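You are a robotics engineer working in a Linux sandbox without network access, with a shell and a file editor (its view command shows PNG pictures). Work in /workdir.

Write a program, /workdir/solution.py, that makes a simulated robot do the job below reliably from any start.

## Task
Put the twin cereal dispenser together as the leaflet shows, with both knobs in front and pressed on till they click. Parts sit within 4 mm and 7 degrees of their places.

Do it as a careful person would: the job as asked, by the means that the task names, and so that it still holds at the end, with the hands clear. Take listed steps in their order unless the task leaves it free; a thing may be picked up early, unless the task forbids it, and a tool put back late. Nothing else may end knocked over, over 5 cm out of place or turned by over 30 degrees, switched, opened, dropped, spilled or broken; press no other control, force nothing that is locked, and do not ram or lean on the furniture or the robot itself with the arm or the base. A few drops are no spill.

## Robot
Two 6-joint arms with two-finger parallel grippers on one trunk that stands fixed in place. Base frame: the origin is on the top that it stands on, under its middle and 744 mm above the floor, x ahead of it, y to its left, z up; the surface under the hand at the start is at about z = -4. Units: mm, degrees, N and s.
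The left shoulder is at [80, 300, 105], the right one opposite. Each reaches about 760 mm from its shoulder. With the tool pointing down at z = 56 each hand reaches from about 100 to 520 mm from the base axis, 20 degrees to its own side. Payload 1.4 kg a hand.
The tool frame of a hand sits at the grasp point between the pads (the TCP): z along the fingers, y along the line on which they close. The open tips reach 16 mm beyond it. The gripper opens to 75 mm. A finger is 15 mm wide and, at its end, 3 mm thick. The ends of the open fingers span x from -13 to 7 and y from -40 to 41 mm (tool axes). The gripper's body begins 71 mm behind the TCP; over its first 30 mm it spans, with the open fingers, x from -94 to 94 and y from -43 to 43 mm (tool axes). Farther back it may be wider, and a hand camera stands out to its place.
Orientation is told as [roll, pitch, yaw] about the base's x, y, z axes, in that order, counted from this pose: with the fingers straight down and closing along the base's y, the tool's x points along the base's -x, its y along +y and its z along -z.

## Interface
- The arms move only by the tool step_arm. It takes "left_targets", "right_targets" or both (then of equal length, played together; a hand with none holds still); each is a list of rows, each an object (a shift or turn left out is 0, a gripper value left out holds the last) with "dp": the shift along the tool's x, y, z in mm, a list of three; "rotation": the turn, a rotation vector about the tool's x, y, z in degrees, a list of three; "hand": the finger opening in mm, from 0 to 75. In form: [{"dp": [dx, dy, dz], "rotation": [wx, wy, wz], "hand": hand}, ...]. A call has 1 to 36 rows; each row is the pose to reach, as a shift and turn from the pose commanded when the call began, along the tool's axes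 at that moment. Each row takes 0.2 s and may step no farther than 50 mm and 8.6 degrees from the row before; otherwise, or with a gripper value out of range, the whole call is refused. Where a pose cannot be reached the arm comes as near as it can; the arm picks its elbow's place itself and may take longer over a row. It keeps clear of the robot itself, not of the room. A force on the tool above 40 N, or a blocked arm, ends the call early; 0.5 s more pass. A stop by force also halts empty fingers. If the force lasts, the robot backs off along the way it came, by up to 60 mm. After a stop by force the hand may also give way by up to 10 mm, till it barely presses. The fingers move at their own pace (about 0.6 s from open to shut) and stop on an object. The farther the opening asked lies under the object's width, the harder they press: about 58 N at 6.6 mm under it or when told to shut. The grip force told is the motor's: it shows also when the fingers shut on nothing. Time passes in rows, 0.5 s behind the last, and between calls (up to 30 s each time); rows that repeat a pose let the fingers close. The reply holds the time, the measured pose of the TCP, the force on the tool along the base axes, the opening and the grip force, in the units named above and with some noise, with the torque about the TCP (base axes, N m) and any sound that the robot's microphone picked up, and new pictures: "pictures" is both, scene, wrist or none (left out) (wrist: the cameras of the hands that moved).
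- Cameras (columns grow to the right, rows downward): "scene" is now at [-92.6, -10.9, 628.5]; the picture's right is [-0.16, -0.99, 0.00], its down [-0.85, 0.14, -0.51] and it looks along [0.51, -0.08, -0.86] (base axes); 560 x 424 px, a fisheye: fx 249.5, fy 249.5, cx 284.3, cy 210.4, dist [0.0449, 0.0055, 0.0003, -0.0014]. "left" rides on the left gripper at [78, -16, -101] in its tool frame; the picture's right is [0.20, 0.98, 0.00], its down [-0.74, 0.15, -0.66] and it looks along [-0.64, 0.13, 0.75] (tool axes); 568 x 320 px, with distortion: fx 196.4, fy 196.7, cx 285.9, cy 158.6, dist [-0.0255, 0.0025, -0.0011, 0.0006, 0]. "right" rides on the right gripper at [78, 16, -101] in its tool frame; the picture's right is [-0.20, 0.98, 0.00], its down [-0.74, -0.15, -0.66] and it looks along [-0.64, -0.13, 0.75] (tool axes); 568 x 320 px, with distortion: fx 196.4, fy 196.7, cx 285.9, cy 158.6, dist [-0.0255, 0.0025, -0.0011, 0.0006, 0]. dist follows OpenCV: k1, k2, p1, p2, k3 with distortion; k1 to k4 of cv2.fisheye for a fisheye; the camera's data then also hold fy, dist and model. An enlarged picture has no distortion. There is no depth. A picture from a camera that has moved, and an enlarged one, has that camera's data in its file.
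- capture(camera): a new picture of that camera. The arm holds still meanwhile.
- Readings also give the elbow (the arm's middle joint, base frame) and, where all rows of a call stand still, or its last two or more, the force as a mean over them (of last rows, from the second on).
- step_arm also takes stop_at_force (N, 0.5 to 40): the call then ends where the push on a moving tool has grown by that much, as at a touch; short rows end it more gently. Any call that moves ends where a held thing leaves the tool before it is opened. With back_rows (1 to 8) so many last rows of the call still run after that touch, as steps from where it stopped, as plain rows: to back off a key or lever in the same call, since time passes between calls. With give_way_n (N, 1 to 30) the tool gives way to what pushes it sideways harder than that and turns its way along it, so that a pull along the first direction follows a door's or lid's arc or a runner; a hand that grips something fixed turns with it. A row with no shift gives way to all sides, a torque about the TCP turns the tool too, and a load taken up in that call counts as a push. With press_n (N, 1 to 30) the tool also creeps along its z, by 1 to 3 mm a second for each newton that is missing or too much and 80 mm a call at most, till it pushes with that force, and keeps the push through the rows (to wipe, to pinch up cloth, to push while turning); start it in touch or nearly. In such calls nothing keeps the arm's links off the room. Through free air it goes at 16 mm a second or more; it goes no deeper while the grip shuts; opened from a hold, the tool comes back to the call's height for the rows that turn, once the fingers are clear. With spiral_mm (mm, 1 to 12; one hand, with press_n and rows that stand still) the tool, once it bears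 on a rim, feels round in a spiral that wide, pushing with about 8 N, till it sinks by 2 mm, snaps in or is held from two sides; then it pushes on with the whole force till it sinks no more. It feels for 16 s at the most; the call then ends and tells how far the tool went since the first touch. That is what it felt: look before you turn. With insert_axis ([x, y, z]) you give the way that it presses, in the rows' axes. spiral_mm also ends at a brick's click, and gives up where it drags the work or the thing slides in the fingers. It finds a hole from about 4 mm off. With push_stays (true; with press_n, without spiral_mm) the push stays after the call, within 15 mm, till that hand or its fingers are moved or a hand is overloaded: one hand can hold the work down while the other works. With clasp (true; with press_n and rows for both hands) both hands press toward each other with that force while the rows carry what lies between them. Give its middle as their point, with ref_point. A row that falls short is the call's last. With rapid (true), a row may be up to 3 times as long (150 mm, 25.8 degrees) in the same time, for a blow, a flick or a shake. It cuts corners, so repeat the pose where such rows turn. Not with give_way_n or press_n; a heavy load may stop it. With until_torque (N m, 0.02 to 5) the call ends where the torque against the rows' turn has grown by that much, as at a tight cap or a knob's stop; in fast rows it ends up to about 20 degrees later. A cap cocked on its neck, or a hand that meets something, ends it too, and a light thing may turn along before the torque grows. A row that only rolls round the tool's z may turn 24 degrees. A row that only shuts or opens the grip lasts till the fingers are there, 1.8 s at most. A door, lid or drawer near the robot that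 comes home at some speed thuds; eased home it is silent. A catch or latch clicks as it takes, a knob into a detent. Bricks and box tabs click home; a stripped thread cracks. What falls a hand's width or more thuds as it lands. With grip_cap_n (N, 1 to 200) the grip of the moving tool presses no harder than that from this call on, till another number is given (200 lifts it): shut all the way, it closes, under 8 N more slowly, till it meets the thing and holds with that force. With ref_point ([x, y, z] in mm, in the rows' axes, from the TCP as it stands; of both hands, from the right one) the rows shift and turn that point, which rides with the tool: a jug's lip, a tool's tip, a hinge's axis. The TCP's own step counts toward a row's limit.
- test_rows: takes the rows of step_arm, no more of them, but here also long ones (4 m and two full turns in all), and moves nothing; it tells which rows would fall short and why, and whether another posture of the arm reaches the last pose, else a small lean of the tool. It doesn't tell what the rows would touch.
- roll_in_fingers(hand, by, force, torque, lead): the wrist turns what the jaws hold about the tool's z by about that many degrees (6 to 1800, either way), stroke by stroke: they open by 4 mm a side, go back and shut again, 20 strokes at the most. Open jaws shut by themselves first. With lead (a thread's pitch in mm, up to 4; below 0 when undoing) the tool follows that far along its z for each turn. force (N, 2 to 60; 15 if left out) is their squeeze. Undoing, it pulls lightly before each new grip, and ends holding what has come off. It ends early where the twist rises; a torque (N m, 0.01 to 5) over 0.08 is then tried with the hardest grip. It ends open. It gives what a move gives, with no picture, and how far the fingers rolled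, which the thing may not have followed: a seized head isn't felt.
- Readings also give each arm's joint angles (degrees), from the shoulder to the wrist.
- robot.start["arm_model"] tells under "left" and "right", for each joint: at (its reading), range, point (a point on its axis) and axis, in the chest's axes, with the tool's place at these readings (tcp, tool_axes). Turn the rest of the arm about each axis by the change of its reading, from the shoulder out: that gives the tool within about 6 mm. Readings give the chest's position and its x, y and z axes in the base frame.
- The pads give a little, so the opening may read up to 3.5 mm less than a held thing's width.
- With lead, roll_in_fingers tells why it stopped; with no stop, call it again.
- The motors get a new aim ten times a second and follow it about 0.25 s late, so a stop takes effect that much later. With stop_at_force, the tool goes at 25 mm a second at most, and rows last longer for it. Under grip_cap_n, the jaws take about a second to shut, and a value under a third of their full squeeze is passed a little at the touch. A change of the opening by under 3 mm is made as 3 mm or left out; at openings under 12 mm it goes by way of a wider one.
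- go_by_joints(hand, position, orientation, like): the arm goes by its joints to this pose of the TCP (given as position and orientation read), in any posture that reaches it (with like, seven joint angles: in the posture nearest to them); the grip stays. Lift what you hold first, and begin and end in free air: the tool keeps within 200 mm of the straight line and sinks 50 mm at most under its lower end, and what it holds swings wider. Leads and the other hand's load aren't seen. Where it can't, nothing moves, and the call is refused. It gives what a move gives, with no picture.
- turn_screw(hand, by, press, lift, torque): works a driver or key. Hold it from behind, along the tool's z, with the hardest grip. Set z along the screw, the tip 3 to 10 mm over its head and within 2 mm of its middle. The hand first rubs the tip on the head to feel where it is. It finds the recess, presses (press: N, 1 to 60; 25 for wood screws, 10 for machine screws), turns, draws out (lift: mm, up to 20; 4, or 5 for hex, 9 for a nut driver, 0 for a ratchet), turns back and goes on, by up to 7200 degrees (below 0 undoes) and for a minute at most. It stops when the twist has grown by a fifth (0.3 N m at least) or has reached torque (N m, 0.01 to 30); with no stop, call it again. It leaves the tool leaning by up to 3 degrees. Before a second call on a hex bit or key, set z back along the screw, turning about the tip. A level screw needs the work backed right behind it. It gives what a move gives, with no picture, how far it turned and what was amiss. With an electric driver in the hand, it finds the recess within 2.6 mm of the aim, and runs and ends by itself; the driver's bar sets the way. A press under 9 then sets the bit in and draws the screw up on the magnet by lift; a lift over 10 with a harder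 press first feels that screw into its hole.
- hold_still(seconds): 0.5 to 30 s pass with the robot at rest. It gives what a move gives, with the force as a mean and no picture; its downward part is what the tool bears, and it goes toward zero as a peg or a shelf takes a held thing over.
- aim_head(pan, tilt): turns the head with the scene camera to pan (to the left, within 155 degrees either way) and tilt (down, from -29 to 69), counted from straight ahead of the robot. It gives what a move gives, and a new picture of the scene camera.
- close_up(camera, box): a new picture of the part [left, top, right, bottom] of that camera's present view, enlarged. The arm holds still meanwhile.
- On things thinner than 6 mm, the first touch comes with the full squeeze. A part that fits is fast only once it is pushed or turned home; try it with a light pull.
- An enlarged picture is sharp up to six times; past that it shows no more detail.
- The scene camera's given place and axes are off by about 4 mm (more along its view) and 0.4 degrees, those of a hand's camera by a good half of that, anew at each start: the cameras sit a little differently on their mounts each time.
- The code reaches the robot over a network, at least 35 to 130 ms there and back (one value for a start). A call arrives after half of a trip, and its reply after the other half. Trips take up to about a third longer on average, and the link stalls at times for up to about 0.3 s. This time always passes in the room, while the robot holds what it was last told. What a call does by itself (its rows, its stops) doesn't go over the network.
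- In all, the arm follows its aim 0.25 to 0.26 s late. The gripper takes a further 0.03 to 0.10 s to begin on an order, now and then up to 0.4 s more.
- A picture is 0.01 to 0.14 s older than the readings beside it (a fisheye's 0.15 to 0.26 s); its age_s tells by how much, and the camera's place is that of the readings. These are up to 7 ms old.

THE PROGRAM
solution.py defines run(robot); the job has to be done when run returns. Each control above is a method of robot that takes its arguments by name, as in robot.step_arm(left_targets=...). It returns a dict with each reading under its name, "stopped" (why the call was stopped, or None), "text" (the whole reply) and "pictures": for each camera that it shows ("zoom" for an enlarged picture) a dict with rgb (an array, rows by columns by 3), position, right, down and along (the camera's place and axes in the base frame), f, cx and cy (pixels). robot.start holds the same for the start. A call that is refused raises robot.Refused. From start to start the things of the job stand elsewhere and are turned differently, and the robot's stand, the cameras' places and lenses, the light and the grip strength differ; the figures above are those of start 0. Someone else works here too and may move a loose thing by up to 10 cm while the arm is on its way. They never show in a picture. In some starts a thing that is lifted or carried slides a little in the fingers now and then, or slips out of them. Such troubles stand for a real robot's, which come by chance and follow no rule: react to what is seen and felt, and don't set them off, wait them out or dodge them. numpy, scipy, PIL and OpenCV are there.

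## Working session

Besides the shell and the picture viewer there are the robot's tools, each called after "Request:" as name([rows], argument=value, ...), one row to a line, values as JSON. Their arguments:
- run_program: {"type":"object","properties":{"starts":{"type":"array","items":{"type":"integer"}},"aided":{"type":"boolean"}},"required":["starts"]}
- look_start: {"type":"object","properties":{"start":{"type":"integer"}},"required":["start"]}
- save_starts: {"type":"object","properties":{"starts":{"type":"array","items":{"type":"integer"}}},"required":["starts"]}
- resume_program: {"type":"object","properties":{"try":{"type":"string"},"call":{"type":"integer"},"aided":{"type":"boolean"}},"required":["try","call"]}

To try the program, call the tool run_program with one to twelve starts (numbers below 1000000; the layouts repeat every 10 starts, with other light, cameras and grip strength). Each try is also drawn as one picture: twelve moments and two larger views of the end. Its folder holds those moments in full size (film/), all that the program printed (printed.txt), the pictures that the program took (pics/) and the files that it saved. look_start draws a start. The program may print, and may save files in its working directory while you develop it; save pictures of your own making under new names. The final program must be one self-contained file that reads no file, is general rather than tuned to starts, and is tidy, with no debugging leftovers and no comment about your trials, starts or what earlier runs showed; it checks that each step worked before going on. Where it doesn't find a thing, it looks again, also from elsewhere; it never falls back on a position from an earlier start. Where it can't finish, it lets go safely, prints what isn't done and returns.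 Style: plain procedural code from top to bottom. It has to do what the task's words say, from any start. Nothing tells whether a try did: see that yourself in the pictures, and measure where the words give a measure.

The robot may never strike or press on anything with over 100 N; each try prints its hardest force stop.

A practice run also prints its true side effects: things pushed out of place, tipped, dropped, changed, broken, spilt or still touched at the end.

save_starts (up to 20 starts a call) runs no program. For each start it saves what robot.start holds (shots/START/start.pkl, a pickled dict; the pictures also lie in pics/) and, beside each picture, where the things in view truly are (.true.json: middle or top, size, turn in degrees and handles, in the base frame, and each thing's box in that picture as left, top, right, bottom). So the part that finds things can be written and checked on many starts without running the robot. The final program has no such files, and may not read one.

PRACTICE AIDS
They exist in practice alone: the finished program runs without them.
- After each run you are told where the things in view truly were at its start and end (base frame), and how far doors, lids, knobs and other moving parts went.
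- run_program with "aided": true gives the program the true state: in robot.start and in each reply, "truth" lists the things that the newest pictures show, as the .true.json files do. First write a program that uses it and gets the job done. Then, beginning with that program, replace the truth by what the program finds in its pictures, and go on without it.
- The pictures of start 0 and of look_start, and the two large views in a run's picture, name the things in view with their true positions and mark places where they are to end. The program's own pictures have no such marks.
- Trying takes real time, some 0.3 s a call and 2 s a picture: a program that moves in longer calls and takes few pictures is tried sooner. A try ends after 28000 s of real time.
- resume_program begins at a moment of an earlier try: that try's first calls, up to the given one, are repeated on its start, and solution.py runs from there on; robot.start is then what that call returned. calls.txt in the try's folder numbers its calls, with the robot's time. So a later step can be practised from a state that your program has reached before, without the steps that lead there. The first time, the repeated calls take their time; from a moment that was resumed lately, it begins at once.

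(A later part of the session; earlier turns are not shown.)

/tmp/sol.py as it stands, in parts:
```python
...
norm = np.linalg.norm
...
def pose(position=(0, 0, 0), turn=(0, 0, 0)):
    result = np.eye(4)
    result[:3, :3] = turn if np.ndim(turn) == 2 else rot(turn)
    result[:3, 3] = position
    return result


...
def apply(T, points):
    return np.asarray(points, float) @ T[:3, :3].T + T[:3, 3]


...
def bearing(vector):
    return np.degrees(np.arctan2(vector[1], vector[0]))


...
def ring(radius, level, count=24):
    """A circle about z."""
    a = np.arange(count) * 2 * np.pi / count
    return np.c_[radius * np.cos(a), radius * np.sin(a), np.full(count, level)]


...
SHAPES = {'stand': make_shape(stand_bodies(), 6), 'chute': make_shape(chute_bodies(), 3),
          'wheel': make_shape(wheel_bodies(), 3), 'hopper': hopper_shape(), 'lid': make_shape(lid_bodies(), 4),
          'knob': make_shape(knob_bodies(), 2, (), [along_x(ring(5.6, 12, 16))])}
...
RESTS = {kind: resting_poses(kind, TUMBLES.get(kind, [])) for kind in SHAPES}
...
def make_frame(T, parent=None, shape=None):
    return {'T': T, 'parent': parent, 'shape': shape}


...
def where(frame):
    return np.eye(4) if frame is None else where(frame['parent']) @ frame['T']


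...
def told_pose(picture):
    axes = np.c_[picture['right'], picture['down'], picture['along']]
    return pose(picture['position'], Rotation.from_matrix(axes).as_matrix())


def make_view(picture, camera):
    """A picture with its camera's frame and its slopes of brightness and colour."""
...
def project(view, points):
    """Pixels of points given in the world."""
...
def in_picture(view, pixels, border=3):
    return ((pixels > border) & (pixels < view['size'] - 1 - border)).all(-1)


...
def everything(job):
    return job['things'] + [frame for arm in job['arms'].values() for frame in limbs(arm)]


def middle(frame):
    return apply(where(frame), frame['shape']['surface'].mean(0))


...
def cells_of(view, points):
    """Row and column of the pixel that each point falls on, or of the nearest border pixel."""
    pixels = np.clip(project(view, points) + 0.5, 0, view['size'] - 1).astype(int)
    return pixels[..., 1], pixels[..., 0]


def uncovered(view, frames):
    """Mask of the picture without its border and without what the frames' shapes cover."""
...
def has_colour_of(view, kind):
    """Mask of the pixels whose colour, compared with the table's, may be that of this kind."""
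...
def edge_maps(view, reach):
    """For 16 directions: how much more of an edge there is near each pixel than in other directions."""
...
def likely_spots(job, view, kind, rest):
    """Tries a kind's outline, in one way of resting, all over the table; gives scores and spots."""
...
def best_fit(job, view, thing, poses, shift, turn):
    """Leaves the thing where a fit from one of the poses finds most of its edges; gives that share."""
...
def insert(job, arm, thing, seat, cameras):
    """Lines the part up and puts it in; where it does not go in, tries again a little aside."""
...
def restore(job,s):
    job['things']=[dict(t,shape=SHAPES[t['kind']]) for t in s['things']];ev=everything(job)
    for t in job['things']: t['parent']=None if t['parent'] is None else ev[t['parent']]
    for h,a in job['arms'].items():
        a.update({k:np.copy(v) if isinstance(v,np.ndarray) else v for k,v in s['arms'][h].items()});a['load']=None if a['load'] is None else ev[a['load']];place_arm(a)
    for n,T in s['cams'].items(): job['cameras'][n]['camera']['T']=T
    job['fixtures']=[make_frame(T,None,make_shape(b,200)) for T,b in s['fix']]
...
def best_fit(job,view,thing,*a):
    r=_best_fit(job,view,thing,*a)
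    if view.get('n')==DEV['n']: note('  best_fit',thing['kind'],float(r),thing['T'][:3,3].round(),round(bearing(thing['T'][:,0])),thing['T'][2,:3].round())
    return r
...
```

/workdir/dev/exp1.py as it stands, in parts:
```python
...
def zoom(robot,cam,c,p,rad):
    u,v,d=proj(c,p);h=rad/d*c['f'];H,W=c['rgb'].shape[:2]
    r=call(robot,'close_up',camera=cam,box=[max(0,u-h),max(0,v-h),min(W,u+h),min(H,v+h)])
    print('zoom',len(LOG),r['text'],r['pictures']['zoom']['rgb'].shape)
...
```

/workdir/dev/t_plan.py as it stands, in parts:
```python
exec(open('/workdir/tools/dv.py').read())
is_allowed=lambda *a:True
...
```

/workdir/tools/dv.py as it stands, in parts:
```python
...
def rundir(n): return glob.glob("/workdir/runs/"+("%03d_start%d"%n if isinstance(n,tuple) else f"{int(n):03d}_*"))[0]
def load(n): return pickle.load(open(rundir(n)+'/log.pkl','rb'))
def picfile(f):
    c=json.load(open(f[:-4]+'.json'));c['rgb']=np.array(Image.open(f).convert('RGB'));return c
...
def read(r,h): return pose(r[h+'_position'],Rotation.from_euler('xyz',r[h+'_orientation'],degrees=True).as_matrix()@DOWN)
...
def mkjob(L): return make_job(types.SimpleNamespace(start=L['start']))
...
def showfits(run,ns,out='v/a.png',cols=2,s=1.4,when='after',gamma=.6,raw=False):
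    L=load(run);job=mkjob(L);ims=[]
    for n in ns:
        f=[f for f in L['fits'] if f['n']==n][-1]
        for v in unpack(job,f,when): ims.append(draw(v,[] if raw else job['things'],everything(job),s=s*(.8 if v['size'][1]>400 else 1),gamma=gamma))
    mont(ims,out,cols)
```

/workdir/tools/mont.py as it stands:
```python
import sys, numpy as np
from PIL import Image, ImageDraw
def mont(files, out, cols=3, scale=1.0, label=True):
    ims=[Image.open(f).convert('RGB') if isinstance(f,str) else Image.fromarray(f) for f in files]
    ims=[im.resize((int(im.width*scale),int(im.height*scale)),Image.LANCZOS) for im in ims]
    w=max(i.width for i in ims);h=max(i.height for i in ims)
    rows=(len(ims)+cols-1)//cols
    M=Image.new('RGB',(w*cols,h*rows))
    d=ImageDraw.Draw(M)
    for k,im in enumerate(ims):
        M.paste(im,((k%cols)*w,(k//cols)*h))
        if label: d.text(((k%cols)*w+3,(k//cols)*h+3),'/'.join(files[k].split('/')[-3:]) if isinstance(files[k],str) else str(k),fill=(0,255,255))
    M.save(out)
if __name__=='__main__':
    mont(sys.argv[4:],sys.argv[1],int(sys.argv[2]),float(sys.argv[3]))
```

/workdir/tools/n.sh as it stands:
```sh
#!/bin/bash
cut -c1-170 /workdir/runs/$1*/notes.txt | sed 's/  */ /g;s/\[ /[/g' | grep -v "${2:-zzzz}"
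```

Request:
run_program(starts=[101,102,104,105,106,107,108,109], aided=true)

```text
start 101: the program ran to its end; ended at 1285 s after 863 calls; force stops 0; side effects: none; picture: runs/016_start101/film.png
truly, at the start (base frame, mm): dispenser stand middle [370.0, 101.0, 51.0], turned -86.0 degrees; dispenser chute middle [172.0, 202.0, 25.0], turned -105.0 degrees; paddle wheel middle [248.0, 323.0, 15.0], turned -106.0 degrees; cereal hopper middle [398.0, 322.0, 69.0], turned -88.0 degrees; hopper lid middle [380.0, 520.0, 11.0], turned -95.0 degrees; dispenser chute middle [226.0, -50.0, 25.0], turned -79.0 degrees; paddle wheel middle [269.0, -184.0, 15.0], turned -116.0 degrees; cereal hopper middle [451.0, -122.0, 69.0], turned -84.0 degrees; hopper lid middle [517.0, -274.0, 11.0], turned -57.0 degrees; dispenser knob middle [128.0, 442.0, 10.0], turned -88.0 degrees; dispenser knob middle [393.0, -330.0, 10.0], turned -89.0 degrees; cereal dispenser leaflet middle [634.0, 403.0, 127.0], turned -87.0 degrees; oatmeal box middle [733.0, -233.0, 79.0], turned -88.0 degrees; oatmeal box middle [739.0, -383.0, 79.0], turned -88.0 degrees
truly, at the end (base frame, mm): dispenser stand middle [370.0, 101.0, 51.0], turned -86.0 degrees; dispenser chute middle [359.0, 165.0, 120.0], turned -86.0 degrees; paddle wheel middle [353.0, 164.0, 134.0], turned 93.0 degrees; cereal hopper middle [360.0, 165.0, 218.0], turned -86.0 degrees; hopper lid middle [359.0, 165.0, 303.0], turned -177.0 degrees; dispenser chute middle [367.0, 37.0, 120.0], turned -86.0 degrees; paddle wheel middle [361.0, 38.0, 134.0], turned -86.0 degrees; cereal hopper middle [368.0, 38.0, 218.0], turned -86.0 degrees; hopper lid middle [367.0, 38.0, 303.0], turned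 4.0 degrees; dispenser knob middle [313.0, 162.0, 134.0], turned -87.0 degrees; dispenser knob middle [321.0, 35.0, 134.0], turned -86.0 degrees
Trying again: a chute is not where it was.
Trying again: there is no free way for the right arm.
Trying again: there is no free way for the right arm.
Trying again: there is no free way for the left arm.

start 102: the program ran to its end; ended at 1852 s after 7138 calls; force stops 0; side effects: none; picture: runs/016_start102/film.png
truly, at the start (base frame, mm): dispenser stand middle [383.0, 61.0, 48.0], turned -96.0 degrees; dispenser chute middle [233.0, 219.0, 22.0], turned -79.0 degrees; paddle wheel middle [359.0, 329.0, 12.0], turned -69.0 degrees; cereal hopper middle [528.0, 256.0, 66.0], turned -116.0 degrees; hopper lid middle [548.0, 442.0, 8.0], turned -130.0 degrees; dispenser chute middle [189.0, -77.0, 22.0], turned -110.0 degrees; paddle wheel middle [154.0, -149.0, 12.0], turned -103.0 degrees; cereal hopper middle [363.0, -174.0, 66.0], turned -116.0 degrees; hopper lid middle [314.0, -322.0, 8.0], turned -101.0 degrees; dispenser knob middle [350.0, 422.0, 8.0], turned -102.0 degrees; dispenser knob middle [114.0, -204.0, 8.0], turned -94.0 degrees; oatmeal box middle [637.0, -375.0, 76.0], turned -105.0 degrees; oatmeal box middle [598.0, -520.0, 76.0], turned -105.0 degrees; cereal dispenser leaflet middle [741.0, 307.0, 124.0], turned -102.0 degrees
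truly, at the end (base frame, mm): dispenser stand middle [383.0, 61.0, 48.0], turned -96.0 degrees; dispenser chute middle [383.0, 126.0, 117.0], turned -96.0 degrees; paddle wheel middle [375.0, 126.0, 131.0], turned -96.0 degrees; cereal hopper middle [528.0, 256.0, 66.0], turned -116.0 degrees; hopper lid middle [548.0, 442.0, 8.0], turned -130.0 degrees; dispenser chute middle [369.0, -1.0, 117.0], turned -96.0 degrees; paddle wheel middle [361.0, 0.0, 131.0], turned -96.0 degrees; cereal hopper middle [363.0, -174.0, 66.0], turned -116.0 degrees; hopper lid middle [314.0, -322.0, 8.0], turned -101.0 degrees; dispenser knob middle [350.0, 422.0, 8.0], turned -102.0 degrees; dispenser knob middle [114.0, -204.0, 8.0], turned -94.0 degrees
Trying again: the left arm stopped: out of reach.
Trying again: a knob lies so that no hand can take it.
Trying again: a knob lies so that no hand can take it.
Trying again: the right arm stopped: out of reach.
Trying again: a knob lies so that no hand can take it.
Trying again: a knob lies so that no hand can take it.
Trying again: a knob lies so that no hand can take it.
Trying again: a knob lies so that no hand can take it.
Trying again: a knob lies so that no hand can take it.
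Trying again: a knob lies so that no hand can take it.
Trying again: a knob lies so that no hand can take it.
Trying again: a knob lies so that no hand can take it.
Not done: the knobs, hoppers, lids, as a knob could not be seated.
32 26s WRONG knob [114.0, -204.0, 8.0] [192.33 639.61   0.     0.     0.    -7.92]

start 104: the program ran to its end; ended at 1190 s after 880 calls; force stops 0; side effects: none; picture: runs/016_start104/film.png
truly, at the start (base frame, mm): dispenser stand middle [448.0, 81.0, 47.0], turned -91.0 degrees; dispenser chute middle [221.0, 197.0, 21.0], turned -128.0 degrees; paddle wheel middle [282.0, 379.0, 11.0], turned -118.0 degrees; cereal hopper middle [467.0, 320.0, 65.0], turned -114.0 degrees; hopper lid middle [473.0, 502.0, 7.0], turned -111.0 degrees; dispenser chute middle [232.0, -99.0, 21.0], turned -91.0 degrees; paddle wheel middle [324.0, -133.0, 11.0], turned -109.0 degrees; cereal hopper middle [504.0, -165.0, 65.0], turned -107.0 degrees; hopper lid middle [338.0, -281.0, 7.0], turned -102.0 degrees; dispenser knob middle [324.0, 467.0, 6.0], turned -123.0 degrees; dispenser knob middle [213.0, -274.0, 6.0], turned -82.0 degrees; oatmeal box middle [656.0, -327.0, 75.0], turned -102.0 degrees; oatmeal box middle [626.0, -473.0, 75.0], turned -102.0 degrees; cereal dispenser leaflet middle [688.0, 432.0, 123.0], turned -104.0 degrees
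truly, at the end (base frame, mm): dispenser stand middle [449.0, 81.0, 47.0], turned -91.0 degrees; dispenser chute middle [442.0, 146.0, 116.0], turned -91.0 degrees; paddle wheel middle [436.0, 146.0, 130.0], turned -91.0 degrees; cereal hopper middle [442.0, 146.0, 214.0], turned -91.0 degrees; hopper lid middle [443.0, 147.0, 299.0], turned -92.0 degrees; dispenser chute middle [440.0, 18.0, 116.0], turned -91.0 degrees; paddle wheel middle [434.0, 17.0, 130.0], turned -91.0 degrees; cereal hopper middle [440.0, 18.0, 214.0], turned -91.0 degrees; hopper lid middle [440.0, 19.0, 299.0], turned -91.0 degrees; dispenser knob middle [396.0, 147.0, 130.0], turned -91.0 degrees; dispenser knob middle [394.0, 18.0, 130.0], turned 89.0 degrees
Trying again: the left arm does not reach far enough.
Trying again: the right arm stopped: stopped in row 7 (right hand): the held thing left the tool; the commanded pose is now the measured one.
Trying again: the right arm stopped: stopped in row 5 (right hand): the held thing left the tool; the commanded pose is now the measured one.
Trying again: the left arm stopped: stopped in row 26 (left hand): the held thing left the tool; the commanded pose is now the measured one.

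start 105: the simulator could not run this start; take another

start 106: the program ran to its end; ended at 1610 s after 982 calls; force stops 0; side effects: none; picture: runs/016_start106/film.png
truly, at the start (base frame, mm): dispenser stand middle [410.0, 60.0, 47.0], turned -103.0 degrees; dispenser chute middle [289.0, 212.0, 21.0], turned -133.0 degrees; paddle wheel middle [229.0, 370.0, 11.0], turned -110.0 degrees; cereal hopper middle [465.0, 280.0, 65.0], turned -95.0 degrees; hopper lid middle [524.0, 464.0, 7.0], turned -108.0 degrees; dispenser chute middle [186.0, -85.0, 21.0], turned -55.0 degrees; paddle wheel middle [281.0, -162.0, 11.0], turned -124.0 degrees; cereal hopper middle [430.0, -169.0, 65.0], turned -110.0 degrees; hopper lid middle [339.0, -338.0, 7.0], turned -78.0 degrees; dispenser knob middle [381.0, 493.0, 6.0], turned -105.0 degrees; dispenser knob middle [173.0, -264.0, 6.0], turned -98.0 degrees; oatmeal box middle [668.0, -346.0, 75.0], turned -101.0 degrees; oatmeal box middle [639.0, -493.0, 75.0], turned -101.0 degrees; cereal dispenser leaflet middle [700.0, 330.0, 123.0], turned -103.0 degrees
truly, at the end (base frame, mm): dispenser stand middle [410.0, 60.0, 47.0], turned -103.0 degrees; dispenser chute middle [417.0, 124.0, 116.0], turned -103.0 degrees; paddle wheel middle [411.0, 126.0, 130.0], turned -103.0 degrees; cereal hopper middle [435.0, 121.0, 216.0], turned -103.0 degrees; hopper lid middle [447.0, 118.0, 300.0], turned -103.0 degrees; dispenser chute middle [388.0, 0.0, 116.0], turned 77.0 degrees; paddle wheel middle [382.0, 2.0, 130.0], turned -103.0 degrees; cereal hopper middle [404.0, -3.0, 217.0], turned -103.0 degrees; hopper lid middle [416.0, -6.0, 300.0], turned -103.0 degrees;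 dispenser knob middle [372.0, 135.0, 130.0], turned -103.0 degrees; dispenser knob middle [343.0, 11.0, 130.0], turned -103.0 degrees
Trying again: a wheel is not where it was.
Trying again: a knob is not where it was.
Trying again: the right arm does not reach far enough.
Trying again: the left arm does not reach far enough.
Trying again: the left arm does not reach far enough.
Trying again: the left arm does not reach far enough.
36 25s WRONG hopper [465.0, 280.0, 65.0] None
36 25s WRONG hopper [430.0, -169.0, 65.0] None

start 107: the program ran to its end; ended at 401 s after 300 calls; force stops 0; side effects: none; picture: runs/016_start107/film.png
truly, at the start (base frame, mm): dispenser stand middle [382.0, 61.0, 52.0], turned -104.0 degrees; dispenser chute middle [201.0, 240.0, 27.0], turned -132.0 degrees; paddle wheel middle [318.0, 347.0, 16.0], turned -98.0 degrees; cereal hopper middle [446.0, 271.0, 71.0], turned -103.0 degrees; hopper lid middle [475.0, 455.0, 12.0], turned -111.0 degrees; dispenser chute middle [230.0, -123.0, 27.0], turned -50.0 degrees; paddle wheel middle [211.0, -215.0, 16.0], turned -84.0 degrees; cereal hopper middle [430.0, -174.0, 71.0], turned -109.0 degrees; hopper lid middle [394.0, -357.0, 12.0], turned -122.0 degrees; dispenser knob middle [368.0, 426.0, 12.0], turned -92.0 degrees; dispenser knob middle [224.0, -306.0, 12.0], turned -125.0 degrees; oatmeal box middle [666.0, -344.0, 81.0], turned -99.0 degrees; oatmeal box middle [643.0, -492.0, 81.0], turned -99.0 degrees
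truly, at the end (base frame, mm): dispenser stand middle [382.0, 61.0, 52.0], turned -104.0 degrees; dispenser chute middle [390.0, 126.0, 122.0], turned -105.0 degrees; paddle wheel middle [318.0, 347.0, 16.0], turned -98.0 degrees; cereal hopper middle [446.0, 271.0, 71.0], turned -103.0 degrees; hopper lid middle [475.0, 455.0, 12.0], turned -111.0 degrees; dispenser chute middle [358.0, 1.0, 122.0], turned -104.0 degrees; paddle wheel middle [211.0, -215.0, 16.0], turned -84.0 degrees; cereal hopper middle [430.0, -174.0, 71.0], turned -109.0 degrees; hopper lid middle [394.0, -357.0, 12.0], turned -122.0 degrees; dispenser knob middle [368.0, 426.0, 12.0], turned -92.0 degrees; dispenser knob middle [224.0, -306.0, 12.0], turned -125.0 degrees
Trying again: the right arm does not reach far enough.
Trying again: the right arm does not reach far enough.
Trying again: the right arm does not reach far enough.
Trying again: the right arm does not reach far enough.
Trying again: the right arm does not reach far enough.
Trying again: the right arm does not reach far enough.
Trying again: the right arm does not reach far enough.
Trying again: the right arm does not reach far enough.
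Trying again: the right arm does not reach far enough.
Trying again: the right arm does not reach far enough.
Trying again: the right arm does not reach far enough.
Trying again: the right arm does not reach far enough.
Not done: the wheels, knobs, hoppers, lids, as a wheel could not be seated.
The right hand is not clear: the right arm does not reach far enough.

start 108: the program ran to its end; ended at 2279 s after 1904 calls; force stops 0; side effects: none; picture: runs/016_start108/film.png
truly, at the start (base frame, mm): dispenser stand middle [380.0, 36.0, 54.0], turned -100.0 degrees; dispenser chute middle [357.0, 251.0, 28.0], turned -123.0 degrees; paddle wheel middle [225.0, 333.0, 18.0], turned -94.0 degrees; cereal hopper middle [497.0, 258.0, 72.0], turned -111.0 degrees; hopper lid middle [533.0, 425.0, 14.0], turned -94.0 degrees; dispenser chute middle [323.0, -166.0, 28.0], turned -121.0 degrees; paddle wheel middle [138.0, -113.0, 18.0], turned -115.0 degrees; cereal hopper middle [463.0, -211.0, 72.0], turned -108.0 degrees; hopper lid middle [286.0, -360.0, 14.0], turned -132.0 degrees; dispenser knob middle [425.0, 466.0, 14.0], turned -68.0 degrees; dispenser knob middle [233.0, -224.0, 14.0], turned -77.0 degrees; oatmeal box middle [623.0, -393.0, 82.0], turned -105.0 degrees; oatmeal box middle [584.0, -538.0, 82.0], turned -105.0 degrees
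truly, at the end (base frame, mm): dispenser stand middle [401.0, -70.0, 54.0], turned -116.0 degrees; dispenser chute middle [424.0, -9.0, 123.0], turned 64.0 degrees; paddle wheel middle [418.0, -5.0, 137.0], turned -116.0 degrees; cereal hopper middle [499.0, 257.0, 72.0], turned -109.0 degrees; hopper lid middle [533.0, 425.0, 14.0], turned -94.0 degrees; dispenser chute middle [367.0, -123.0, 123.0], turned -116.0 degrees; paddle wheel middle [361.0, -119.0, 137.0], turned -116.0 degrees; cereal hopper middle [460.0, -382.0, 52.0], turned -87.0 degrees; hopper lid middle [193.0, -372.0, 14.0], turned -132.0 degrees; dispenser knob middle [382.0, 12.0, 137.0], turned -116.0 degrees; dispenser knob middle [270.0, 210.0, 14.0], turned -118.0 degrees
Trying again: the chute does not go in.
Trying again: the chute does not go in.
Trying again: the chute does not go in.
Trying again: the chute does not go in.
Trying again: the chute does not go in.
Trying again: the chute is not in the hand.
Trying again: the left arm stopped: out of reach.
Trying again: the left arm stopped: out of reach.
Trying again: the left arm stopped: out of reach.
Trying again: the left arm stopped: out of reach.
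Trying again: the left arm stopped: out of reach.
Trying again: the left arm stopped: out of reach.
Trying again: the left arm stopped: out of reach.
Trying again: the left arm stopped: out of reach.
Trying again: the left arm stopped: out of reach.
Trying again: the left arm stopped: out of reach.
Not done: the knobs, hoppers, lids, as a knob could not be seated.
The left hand is not clear: the left arm stopped: out of reach.
29 27s WRONG stand [380.0, 36.0, 54.0] [  5.44 -50.65   0.     0.     0.     0.12]

start 109: the simulator could not run this start; take another
```

```bash
cd /workdir && grep -h real runs/016*/notes.txt; tools/n.sh 016_start108 | head -42 | cut -c1-140; python3 -c "
import sys;sys.path.insert(0,'tools')
from dv import *
fs=sorted(glob.glob('runs/016_start108/pics/*.png'));print([f.split('/')[-1] for f in fs[:16]])
"
```

```text
863 1285s real 1603 cpu 160
7138 1852s real 3088 cpu 816
880 1190s real 1560 cpu 174
982 1610s real 2006 cpu 186
300 401s real 506 cpu 61
1904 2279s real 3167 cpu 301
4 6s table -14.80 -80 -490 778
15 27s best_fit stand 0.20 [210. 536. 0.] -105 [0. 0. 1.]
15 27s best_fit stand 0.13 [569. 557. 0.] 76 [0. 0. 1.]
15 27s best_fit stand 0.09 [470. 438. 0.] -14 [0. 0. 1.]
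15 27s best_fit stand 0.17 [182. 645. 0.] 165 [0. 0. 1.]
15 27s best_fit stand 0.11 [264. 444. 0.] -14 [0. 0. 1.]
16 27s best_fit stand 0.39 [381. -15. 0.] -10 [0. 0. 1.]
19 27s best_fit chute 0.45 [366. 249. 0.] 147 [0. 0. 1.]
19 27s best_fit chute 0.18 [515. 393. 0.] 85 [0. 0. 1.]
19 27s best_fit chute 0.30 [68. 643. 0.] 164 [0. 0. 1.]
19 27s best_fit chute 0.20 [46. 561. 0.] 165 [0. 0. 1.]
19 27s best_fit chute 0.13 [543. 639. 0.] 139 [0. 0. 1.]
20 27s best_fit chute 0.61 [366. 248. 0.] 147 [0. 0. 1.]
21 27s best_fit chute 0.62 [333. -169. 0.] 150 [0. 0. 1.]
22 27s best_fit wheel 0.65 [241. 330. 20.] -3 [0. 0. 1.]
23 27s best_fit wheel 0.64 [155. -120. 20.] -25 [0. 0. 1.]
24 27s best_fit hopper 0.58 [506. 256. 0.] 69 [0. 0. 1.]
25 27s best_fit hopper 0.55 [473. -214. 0.] 71 [0. 0. 1.]
26 27s best_fit lid 0.66 [297. -364. 0.] 48 [0. 0. 1.]
27 27s best_fit lid 0.62 [543. 425. 0.] -4 [0. 0. 1.]
28 27s best_fit knob 0.46 [433. 465. 17.] 24 [0. 0. 1.]
29 27s best_fit knob 0.47 [243. -228. 17.] 12 [0. 0. 1.]
29 27s camfit [0.3 0.63 0.6 0.64 0.66 0.65 0.59 0.71 0.7 0.46 0.46] [0. -0. -1.93 -0.26 -0.02 0. ]
29 27s camfit [0.31 0.64 0.6 0.65 0.65 0.66 0.59 0.71 0.72 0.46 0.46] [0. 0. -0.3 -0.03 -0. 0.01]
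29 27s camfit [0.31 0.64 0.6 0.65 0.65 0.66 0.58 0.71 0.72 0.46 0.46] [0. 0. -0.02 -0. -0. 0. ]
29 27s camfit [0.31 0.64 0.6 0.65 0.65 0.66 0.59 0.71 0.72 0.46 0.46] [0. 0. -0.02 -0. 0. -0. ]
29 27s WRONG stand [380.0, 36.0, 54.0] [5.44 -50.65 0. 0. 0. 0.12]
31 62s camfit [0.8 0.63] [-1. 2.2 -0.86 -0.03 -0.06 -0.12]
32 62s measure stand False 0.26 d [0. 0. 0. 0. 0. 0.]
32 62s measure stand False 0.26 d [0. 0. 0. 0. 0. 0.]
34 70s camfit [0.76 0.77] [0.05 -0.02 0.03 -0.04 -0.03 -0.09]
35 70s measure stand False 0.30 d [0. 0. 0. 0. 0. 0.]
35 70s measure stand False 0.30 d [0. 0. 0. 0. 0. 0.]
38 84s camfit [0.75 0.74] [1.97 4.09 -1.91 -0.04 0.06 0.07]
39 84s measure stand False 0.24 d [0. 0. 0. 0. 0. 0.]
39 84s measure stand False 0.24 d [0. 0. 0. 0. 0. 0.]
41 91s camfit [0.73 0.83] [-0.1 -0.01 -0.07 -0.01 0.04 0.04]
42 91s measure stand False 0.27 d [0. 0. 0. 0. 0. 0.]
42 91s measure stand False 0.27 d [0. 0. 0. 0. 0. 0.]
43 98s CHECKPOINT chute
44 98s best_fit chute 0.60 [361. 247. 0.] 147 [0. 0. 1.]
45 98s best_fit chute 0.60 [329. -170. 0.] 150 [0. 0. 1.]
['000_left.png', '000_right.png', '000_scene.png', '001_scene.png', '002_scene.png', '003_scene.png', '004_scene.png', '013_scene.png', '014_scene.png', '015_zoom.png', '016_zoom.png', '017_zoom.png', '018_zoom.png', '019_zoom.png', '020_zoom.png', '021_zoom.png']
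```

```bash
cd /workdir && ls dev; cat tools/mont.py; python3 -c "
import sys;sys.path.insert(0,'tools')
from dv import *
def P(r,k): return picfile(sorted(glob.glob('runs/016_start%d/pics/*zoom.png'%r))[k])
ims=[P(108,1),P(108,3),P(106,0),P(106,1),P(102,0),P(102,2)]
print([(p['rgb'].shape,round(p['f'])) for p in ims])
mont([cv2.resize(p['rgb'],None,fx=.75,fy=.75,interpolation=cv2.INTER_AREA) for p in ims],'v/a.png',3)
"
```

```text
armfit.py
armfit2.py
armfit3.py
bundle.py
cue.py
exp1.py
exp2.py
exp3.py
exp4.py
exphead.py
finger.py
hop.py
kin0.py
kp.py
m0.py
m1.py
m2.py
m3.py
m4.py
models.py
shapefit.py
t1.py
t2.py
t3.py
t4.py
t_find.py
t_plan.py
views.pkl
wrap.py
import sys, numpy as np
from PIL import Image, ImageDraw
def mont(files, out, cols=3, scale=1.0, label=True):
    ims=[Image.open(f).convert('RGB') if isinstance(f,str) else Image.fromarray(f) for f in files]
    ims=[im.resize((int(im.width*scale),int(im.height*scale)),Image.LANCZOS) for im in ims]
    w=max(i.width for i in ims);h=max(i.height for i in ims)
    rows=(len(ims)+cols-1)//cols
    M=Image.new('RGB',(w*cols,h*rows))
    d=ImageDraw.Draw(M)
    for k,im in enumerate(ims):
        M.paste(im,((k%cols)*w,(k//cols)*h))
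        if label: d.text(((k%cols)*w+3,(k//cols)*h+3),'/'.join(files[k].split('/')[-3:]) if isinstance(files[k],str) else str(k),fill=(0,255,255))
    M.save(out)
if __name__=='__main__':
    mont(sys.argv[4:],sys.argv[1],int(sys.argv[2]),float(sys.argv[3]))
[((560, 560, 3), 738), ((560, 560, 3), 1133), ((560, 560, 3), 649), ((560, 560, 3), 737), ((560, 560, 3), 649), ((560, 560, 3), 622)]
```

View /workdir/v/a.png

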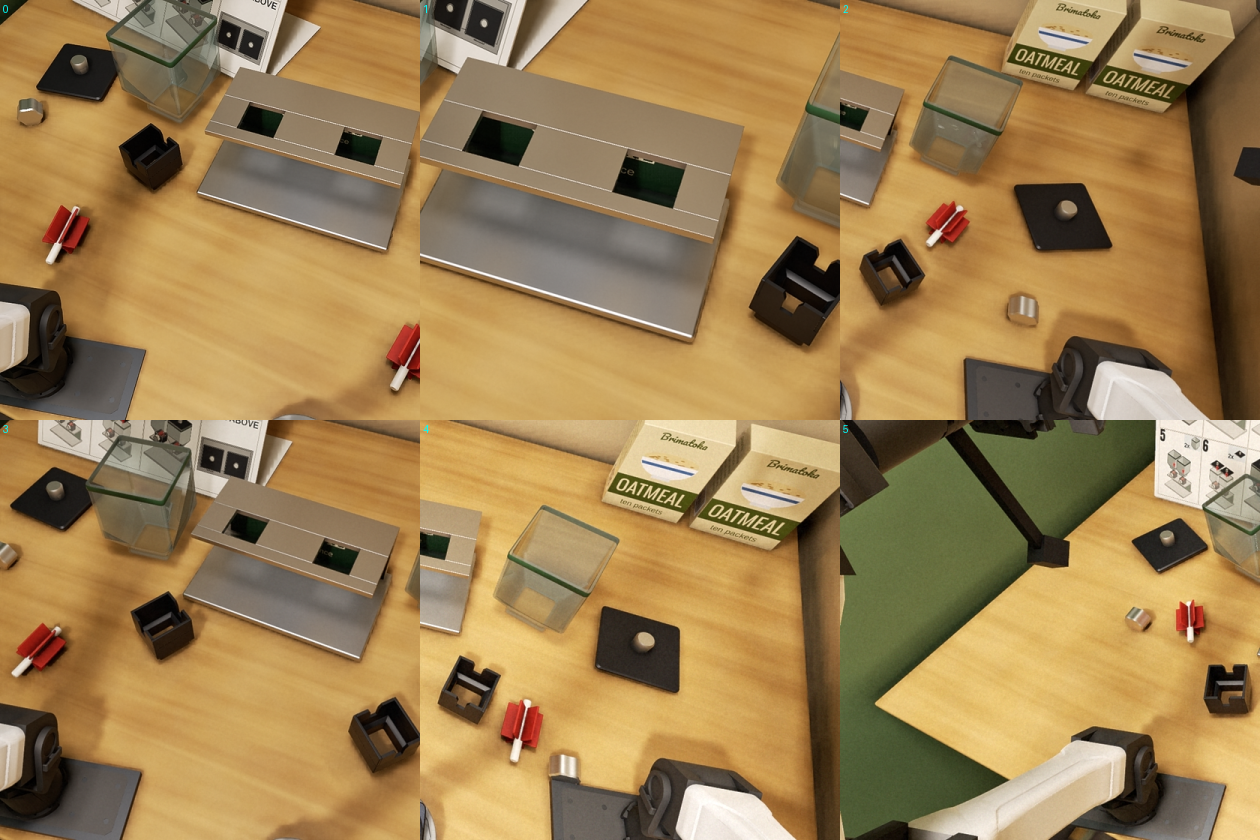

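```bash
cd /workdir && cat > dev/t5.py <<'E'
exec(open('/workdir/tools/dv.py').read())
import os
def scene(d):
    c=d+'/scene.pkl'
    if not os.path.exists(c):
        L=pickle.load(open(d+'/log.pkl','rb'));pickle.dump(dict(start=L['start'],ck=L['ck'][min(L['ck'])]),open(c,'wb'))
    L=pickle.load(open(c,'rb'));job=mkjob(L);restore(job,L['ck']);job['things']=[]
    Z=sorted(glob.glob(d+'/pics/*zoom.png'),key=lambda f:int(f.split('/')[-1].split('_')[0]))[:3]
    cam=make_frame(pose([0,0,4])@told_pose(picfile(Z[0])))
    V=[]
    for z in Z:
        p=picfile(z);V.append(make_view(p,make_frame(pose([0,0,4])@told_pose(p))))
    G=[]
    for t in L['start']['truth'][:11]:
        n=t['name'].split()[-1];G.append(dict(make_frame(pose(t['centre'][:2]+[RESTS[n][0][2,3]],[0,0,t['yaw']+90])@pose([9.4 if n=='wheel' else 0,0,0]),None,SHAPES[n]),kind=n))
    return job,V,G
if __name__=='__main__':
  for d in ['runs/016_start108','runs/016_start106','runs/016_start102','runs/015_start2','runs/016_start101']:
    job,V,G=scene(d)
    for g in G:
        kind=g['kind']
        if kind not in('stand','hopper','knob'): continue
        o=[]
        for view in V:
            rest=RESTS[kind][0];surface=apply(rest,SHAPES[kind]['surface']);step=max(3.0, norm(surface[:, :2], axis=1).max() / 11)
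            spots=np.array([middle(g)*[1,1,0]])
            if not in_picture(view,project(view,spots+surface.mean(0)))[0]: continue
            free=uncovered(view,everything(job));col=free&has_colour_of(view,kind)
            maps=free*edge_maps(view,max(1,round(.6*step*view['f']/norm(spots[0]-where(view['camera'])[:3,3]))))
            cells=cells_of(view,spots[:,None]+surface[::len(surface)//40]);beside=cells_of(view,spots[:,None]+ring(11*step+14,8,16))
            o.append(np.array([col[cells].mean(),maps.max(0)[cells].mean(),(free&has_colour_of(view,'table'))[beside].sum()/free[beside].sum()]))
        print(d[-3:],kind,*o)
E
python3 dev/t5.py; python3 -c "
import json;print(json.load(open('/workdir/runs/016_start108/pics/016_zoom.json')))"
```

```text
108 stand [ 0.90  0.33  0.77]
108 hopper [ 0.98  0.48  0.44] [ 0.65  0.31  0.38]
108 hopper [ 1.00  0.47  0.69]
108 knob [ 1.00  0.55  0.92] [ 1.00  0.59  0.94]
108 knob [ 1.00  0.56  1.00]
106 stand [ 0.90  0.33  0.73]
106 hopper [ 0.98  0.42  0.62] [ 0.84  0.35  0.60]
106 hopper [ 1.00  0.41  0.69]
106 knob [ 1.00  0.61  1.00]
106 knob [ 1.00  0.53  1.00]
102 stand [ 0.90  0.31  0.93]
102 hopper [ 0.98  0.40  0.62] [ 0.58  0.25  0.75]
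102 hopper [ 1.00  0.43  0.69]
102 knob [ 1.00  0.52  1.00] [ 1.00  0.58  1.00]
102 knob [ 1.00  0.56  0.69]
rt2 stand [ 0.90  0.35  0.80]
rt2 hopper [ 0.98  0.45  0.44] [ 0.58  0.28  0.62]
rt2 hopper [ 1.00  0.44  0.69]
rt2 knob [ 0.95  0.48  1.00] [ 0.93  0.58  1.00]
rt2 knob [ 1.00  0.56  0.69]
101 stand [ 0.95  0.30  0.81]
101 hopper [ 1.00  0.40  0.69] [ 1.00  0.44  0.56]
101 hopper [ 0.98  0.45  0.75]
101 knob [ 0.49  0.31  1.00]
101 knob [ 1.00  0.48  1.00]
{'position': [-88.4, 12.7, 633.5], 'right': [0.1738, -0.9848, 0.0], 'down': [-0.8072, -0.1424, -0.5728], 'along': [0.5641, 0.0995, -0.8197], 'f': 738.3, 'cx': 348.5, 'cy': 262.7, 'age_s': 0.213}
```

```bash
cd /workdir && cat > dev/t6.py <<'E'
__name__='x';exec(open('/workdir/dev/t5.py').read())
for d,kind in [('runs/016_start108','stand'),('runs/016_start106','hopper'),('runs/016_start102','knob')]:
    job,V,G=scene(d);print(d,[g['T'][:2,3] for g in G if g['kind']==kind])
    reach = np.ptp(SHAPES[kind]['corners'], axis=0)[:2].max();rest=RESTS[kind][0]
    for i,view in enumerate(V[:2]):
        tried=[];S=likely_spots(job,view,kind,rest)
        for score,spot in S:
            if len(tried) < 4 and all(norm(spot[:3, 3] - other[:3, 3]) > reach / 3 for other in tried):
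                tried.append(spot);thing = dict(make_frame(spot @ rest, None, SHAPES[kind]), kind=kind)
                share = best_fit(job, view, thing, [thing['T']], 2 + reach / 50, 4)
                print(i,'%.2f %.2f'%(score,share),spot[:2,3],round(bearing(spot[:,0])),thing['T'][:2,3])
        for g in G:
            if g['kind']==kind:
                t=dict(g);print(' truth',i,'%.2f'%best_fit(job,view,t,[pose([8,0,0])@g['T']],5,2),t['T'][:2,3],round(bearing(t['T'][:,0])))
E
python3 dev/t6.py;  tools/n.sh 016_start106 | head -40 | grep hopper;tools/n.sh 016_start102 | head -40 | grep knob
```

```text
runs/016_start108 [array([ 380.00,   36.00])]
0 0.29 0.23 [ 529.90    5.21] -8 [ 520.41   16.22]
0 0.26 0.18 [ 560.52 -163.19] -22 [ 541.92 -156.94]
0 0.24 0.19 [ 529.90 -300.98] -8 [ 511.17 -306.32]
0 0.20 0.10 [ 330.88 -362.22] -30 [ 322.90 -347.34]
 truth 0 0.72 [ 389.81   34.27] -10
1 0.39 0.53 [407.42 -25.41] -8 [380.78 -14.29]
1 0.23 0.21 [560.52 -40.72] 180 [581.54 -51.54]
1 0.22 0.18 [ 300.26   35.83] -8 [ 296.01   47.18]
1 0.20 0.14 [ 652.37  219.54] 172 [ 670.41  235.54]
 truth 1 0.69 [ 389.28   33.61] -10
runs/016_start106 [array([ 465.00,  280.00]), array([ 430.00, -169.00])]
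0 0.52 0.40 [ 422.42 -166.25] 68 [ 423.48 -165.31]
0 0.27 0.16 [471.09 -61.96] 75 [475.26 -63.66]
0 0.26 0.25 [ 332.03    0.62] 82 [333.97  -6.96]
0 0.25 0.17 [ 325.07 -124.54] 68 [ 320.44 -122.59]
 truth 0 0.00 [ 473.00  280.00] -5
 truth 0 0.37 [ 430.89 -167.76] -20
1 0.37 0.37 [ 464.14  271.79] 82 [ 461.87  276.30]
1 0.24 0.16 [ 484.99  438.66] 68 [ 487.68  439.55]
1 0.24 0.25 [ 276.40    7.57] 82 [ 280.11    6.03]
1 0.23 0.30 [ 366.79    0.62] 75 [367.36  -3.30]
 truth 1 0.28 [ 470.47  275.23] -6
 truth 1 0.80 [ 426.21 -165.72] -19
runs/016_start102 [array([ 350.00,  422.00]), array([ 114.00, -204.00])]
0 0.49 0.33 [229.00 -71.00] -105 [226.32 -72.78]
0 0.43 0.29 [ 346.00 -185.00] 60 [ 345.95 -184.00]
0 0.42 0.33 [310.00 -56.00] 75 [308.96 -57.51]
0 0.39 0.21 [ 463.00 -305.00] -120 [ 463.82 -309.02]
 truth 0 0.00 [ 358.00  422.00] -12
 truth 0 0.31 [ 113.66 -204.61] -4
1 0.45 0.35 [229.00 -71.00] -105 [226.41 -73.01]
1 0.42 0.36 [ 367.00  316.00] 120 [ 370.51  317.24]
1 0.37 0.32 [ 178.00 -125.00] -105 [ 178.54 -120.91]
1 0.36 0.32 [ 349.00  418.00] 165 [ 348.96  415.54]
 truth 1 0.35 [ 347.53  415.85] -12
 truth 1 0.00 [ 122.00 -204.00] -4
24 25s best_fit hopper 0.32 [423. -164. 0.] 69 [0. 0. 1.]
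25 25s best_fit hopper 0.32 [461. 277. 0.] 84 [0. 0. 1.]
26 25s best_fit hopper 0.33 [461. 277. 0.] 84 [0. 0. 1.]
27 25s best_fit hopper 0.20 [532. -289. 0.] 69 [0. 0. 1.]
28 25s best_fit hopper 0.20 [575. 322. 0.] -7 [0. 0. 1.]
29 25s best_fit hopper 0.21 [534. -434. 0.] 58 [0. 0. 1.]
30 25s best_fit hopper 0.17 [642. 182. 0.] 93 [0. 0. 1.]
31 25s best_fit hopper 0.15 [489. 438. 0.] 79 [0. 0. 1.]
36 25s WRONG hopper [465.0, 280.0, 65.0] None
36 25s WRONG hopper [430.0, -169.0, 65.0] None
28 26s best_fit knob 0.27 [411. -112. 17.] -105 [0. 0. 1.]
29 26s best_fit knob 0.32 [345. -184. 17.] -116 [0. 0. 1.]
30 26s best_fit knob 0.33 [332. -212. 17.] 63 [0. 0. 1.]
31 26s best_fit knob 0.47 [347. 416. 17.] -12 [0. 0. 1.]
32 26s best_fit knob 0.38 [593. 358. 17.] 118 [0. 0. 1.]
32 26s WRONG knob [114.0, -204.0, 8.0] [192.33 639.61 0. 0. 0. -7.92]
```

```bash
cd /workdir && tools/n.sh 016_start106 'glide\|CHECK\|gap\|press' | grep -A60 -m1 'plan hopper' | cut -c1-160 | head -42;  tools/n.sh 016_start106 | head -60 | grep 'camfit\|stand'| tail -22
```

```text
570 791s plan hopper left 7.75 47.50 [434. -167.] [394. 2. 150.]
573 801s measure hopper True 0.79 d [3. -0.3 0. 0. 0. -0.3] l[1.2 1.9 8.9 -0.3 0.8 0.3]
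576 807s measure hopper True 0.72 d [0.1 0.3 0. 0. 0. 0.3] l[0.7 -2. -0.6 0.1 0. -0. ]
578 810s measure hopper True 0.79 d [-0.9 -0.4 0. 0. 0. 0.3] l[0.8 0.8 0.8 -0.1 0.2 0. ]
581 814s measure hopper True 0.79 d [1.4 -0.9 -1.4 -0.3 0. -0.1] l[-0.5 0.3 0.1 -0.1 -0.1 0.2]
586 827s measure hopper True 0.52 d [0.8 -0.6 -0. -0.3 -0.1 0. ] l[3.3 -3.4 4.7 0.1 0. 0.7] r[-3. -5.4 -6.6 0. -0.2 -0.5]
591 833s measure hopper True 0.49 d [0.4 0.2 0.1 0.1 -0.1 0.1] l[0.1 -0.5 -0.1 -0. 0. 0. ] r[0.1 0.3 -0.1 -0.1 0. -0. ]
591 833s line_up hopper [0.61 1.25 6.35 0.44 0.06 -0.14]
597 841s measure hopper True 0.50 d [-1.2 -0. -0.2 0.1 0.2 -0.1] l[-0.4 0.4 0.1 -0.1 -0.2 -0.1] r[-0.1 -0.2 -0. 0. -0. -0. ]
597 841s line_up hopper [-0.64 0.37 0.54 -0.01 -0.35 0.01]
605 853s measure hopper True 0.49 d [0.2 -0. -0.1 -0.1 0.1 -0. ] l[0. 0. -0.2 0. -0.1 -0.1] r[0. -0.1 0.1 -0. -0. -0. ]
605 853s line_up hopper [0.13 -0.17 -0.52 0.03 -0.02 -0.2 ]
606 857s down hopper [3.3 -1.48 0.21 -0.37 -0.93 -0.13] [1.9 -2.2 0.2]
609 857s measure hopper True 0.52 d [-0.6 -0. -0.3 0.1 0.3 -0.3] l[-0.3 1. 0.7 -0.2 -0.3 -0.2] r[-0.1 -0.2 -0. 0. -0. -0. ]
609 857s short 0.60
615 863s measure hopper False 0.26 d [0. 0. 0. 0. 0. 0.]
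615 863s measure hopper True 0.32 d [1.2 2.2 1.6 1. 4.5 0.3] l[3.4 -0.6 -1.1 0.4 0.2 0.6] r[-0.1 0.1 0.4 -0. -0. -0.1]
615 863s seated hopper [5.97 1.65 0.97 0.33 3.67 -0.09]
618 878s best_fit lid 0.49 [343. -333. 0.] 12 [0. 0. 1.]
619 878s best_fit lid 0.66 [530. 463. 0.] 72 [0. 0. 1.]
620 878s best_fit hopper 0.43 [468. 279. 0.] 85 [0. 0. 1.]
621 878s best_fit stand 0.44 [416. 62. 0.] -13 [0. 0. 1.]
621 878s plan hopper left 8.73 45.00 [468. 279.] [423. 127. 149.]
623 883s measure hopper True 0.39 d [1.2 -2.4 0. 0. 0. -2.2] l[-1.2 -0.5 -1.4 0.3 -0.6 0.6]
625 885s measure hopper True 0.35 d [-0.4 0.9 0. 0. 0. -2.2] l[0.2 2.8 -0.4 -0.2 -0.1 -0.3]
629 895s measure hopper True 0.34 d [-3.5 -1. 0. 0. 0. -0.7] l[-1.2 1.6 2.2 -0.4 -0.1 -0.3]
631 898s measure hopper True 0.37 d [1.3 -0.5 0. 0. 0. -0.8] l[0. -0.2 0.3 0.1 -0. -0.1]
635 903s measure hopper True 0.84 d [1.1 -0.1 -9.3 0.1 0. 0.3] l[0.5 -0.4 -0.7 0.1 0. -0.3]
642 929s measure hopper True 0.50 d [-0.1 0.6 -0.3 0.2 0. 0.1] l[-2.7 1. -2.3 0.2 0.1 -0.3] r[2.4 -1.5 -2. -0.3 0.1 0. ]
647 935s measure hopper True 0.47 d [-0.2 0.1 0. 0.1 -0. -0. ] l[0.3 -1.7 0.4 0.2 0.1 0. ] r[0.1 0.1 0. -0.1 -0. -0. ]
647 935s line_up hopper [-1.19 -2.26 6.85 0.11 0.16 -0.32]
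656 950s measure hopper True 0.49 d [1.1 -0. -0.1 -0.1 -0.1 -0.2] l[0.1 0.9 2.6 -0.1 0.2 0. ] r[0.1 0.1 -0.2 -0. -0.1 -0. ]
656 950s line_up hopper [2.25 0.69 -2.73 0.13 -0.1 -0.21]
666 967s measure hopper True 0.48 d [-0.2 -0.3 0. -0. -0. -0.2] l[-0.1 0.1 -0.6 -0.2 -0. -0.1] r[0.2 -0.2 -0.2 -0. -0. -0.1]
666 967s line_up hopper [-0.68 0.14 0.55 0.12 0.2 0.19]
667 971s down hopper [2.73 1.11 5.15 0.03 -1.49 -0.12] [-0.6 0.2 1.6]
670 971s measure hopper True 0.50 d [-0.5 0.1 0.1 -0.1 0. 0.3] l[-0.1 -0.7 -2. 0.2 -0.1 0. ] r[-0. -0.8 0.5 0.2 0. 0. ]
670 971s short 6.50
675 977s measure hopper True 0.47 d [0.7 0.4 -0.1 0. -0.1 0.2] l[0.1 -0.9 -0.6 0.1 0.1 0.2] r[-0.2 0.3 0.1 -0.1 0. 0. ]
675 977s line_up hopper [2.15 0.57 7.84 -0.2 0.81 -1.32]
680 983s measure hopper True 0.48 d [0.1 -0. -0. 0. -0. -0.1] l[0.3 0.3 0.2 -0. -0. -0. ] r[0. 0.2 -0.1 -0.1 0. -0.1]
680 983s line_up hopper [0.51 0.42 -0.85 -0.11 -0.29 -0.04]
15 25s best_fit stand 0.13 [450. 467. 0.] -14 [0. 0. 1.]
15 25s best_fit stand 0.19 [213. 657. 0.] 79 [0. 0. 1.]
15 25s best_fit stand 0.14 [588. 468. 0.] -102 [0. 0. 1.]
15 25s best_fit stand 0.09 [251. 460. 0.] -12 [0. 0. 1.]
16 25s best_fit stand 0.39 [411. 61. 0.] -14 [0. 0. 1.]
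36 25s camfit [0.42 0.42 0.39 0.55 0.57 0.43 0.6 0.51 0.47] [0. 0. -2.37 0.27 0. -0.08]
36 25s camfit [0.43 0.44 0.39 0.55 0.6 0.43 0.63 0.51 0.49] [0. 0. 0.18 0.13 0.05 -0.19]
36 25s camfit [0.44 0.44 0.39 0.55 0.6 0.42 0.63 0.51 0.48] [0. 0. 0.45 0.04 0.01 -0.03]
36 25s camfit [0.44 0.44 0.39 0.54 0.6 0.42 0.63 0.51 0.48] [0. 0. 0.13 0.01 0. -0.01]
38 61s camfit [0.83 0.81] [-0.26 -2.02 1.19 -0.02 -0.03 -0.02]
39 61s measure stand True 0.57 d [0. 0. 0. 0. 0. 0.] l[-10.2 7.2 -10.8 -1.6 -1.7 3. ]
39 61s measure stand True 0.57 d [0. 0. 0. 0. 0. 0.] l[-0. 0. 0. 0. -0. 0.]
41 68s camfit [0.81 0.79] [0.05 -0.15 0.08 -0.05 -0.01 -0. ]
42 68s measure stand True 0.50 d [0. 0. 0. 0. 0. 0.] l[0.3 0.2 0.8 0.1 -0.2 0.2]
42 68s measure stand True 0.50 d [0. 0. 0. 0. 0. 0.] l[0. 0. 0. -0. -0. 0.]
46 85s camfit [0.74 0.82] [1.39 1.72 -1.9 0.02 0.09 0.17]
47 85s measure stand True 0.48 d [0. 0. 0. 0. 0. 0.] r[-5.4 -4.1 -9. 1. -0.1 3.7]
47 85s measure stand True 0.48 d [0. 0. 0. 0. 0. 0.] r[0. -0. 0. 0. -0. -0.]
50 95s camfit [0.76 0.83] [-0.12 -0.01 -0.05 0. 0.06 0.11]
51 95s measure stand True 0.61 d [0. 0. 0. 0. 0. 0.] r[1.5 -2.2 0.3 -0.6 0.2 0. ]
51 95s measure stand True 0.61 d [0. 0. 0. 0. 0. 0.] r[0. -0.1 0. -0. -0. -0. ]
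61 103s best_fit stand 0.43 [419. 61. 0.] -14 [0. 0. 1.]
```

```bash
cd /workdir && python3 -c "
import sys;sys.path.insert(0,'tools')
from dv import *
showfits((16,106),[605,615],cols=3,s=1.0,gamma=.7)"
```

```text
(no output)
```

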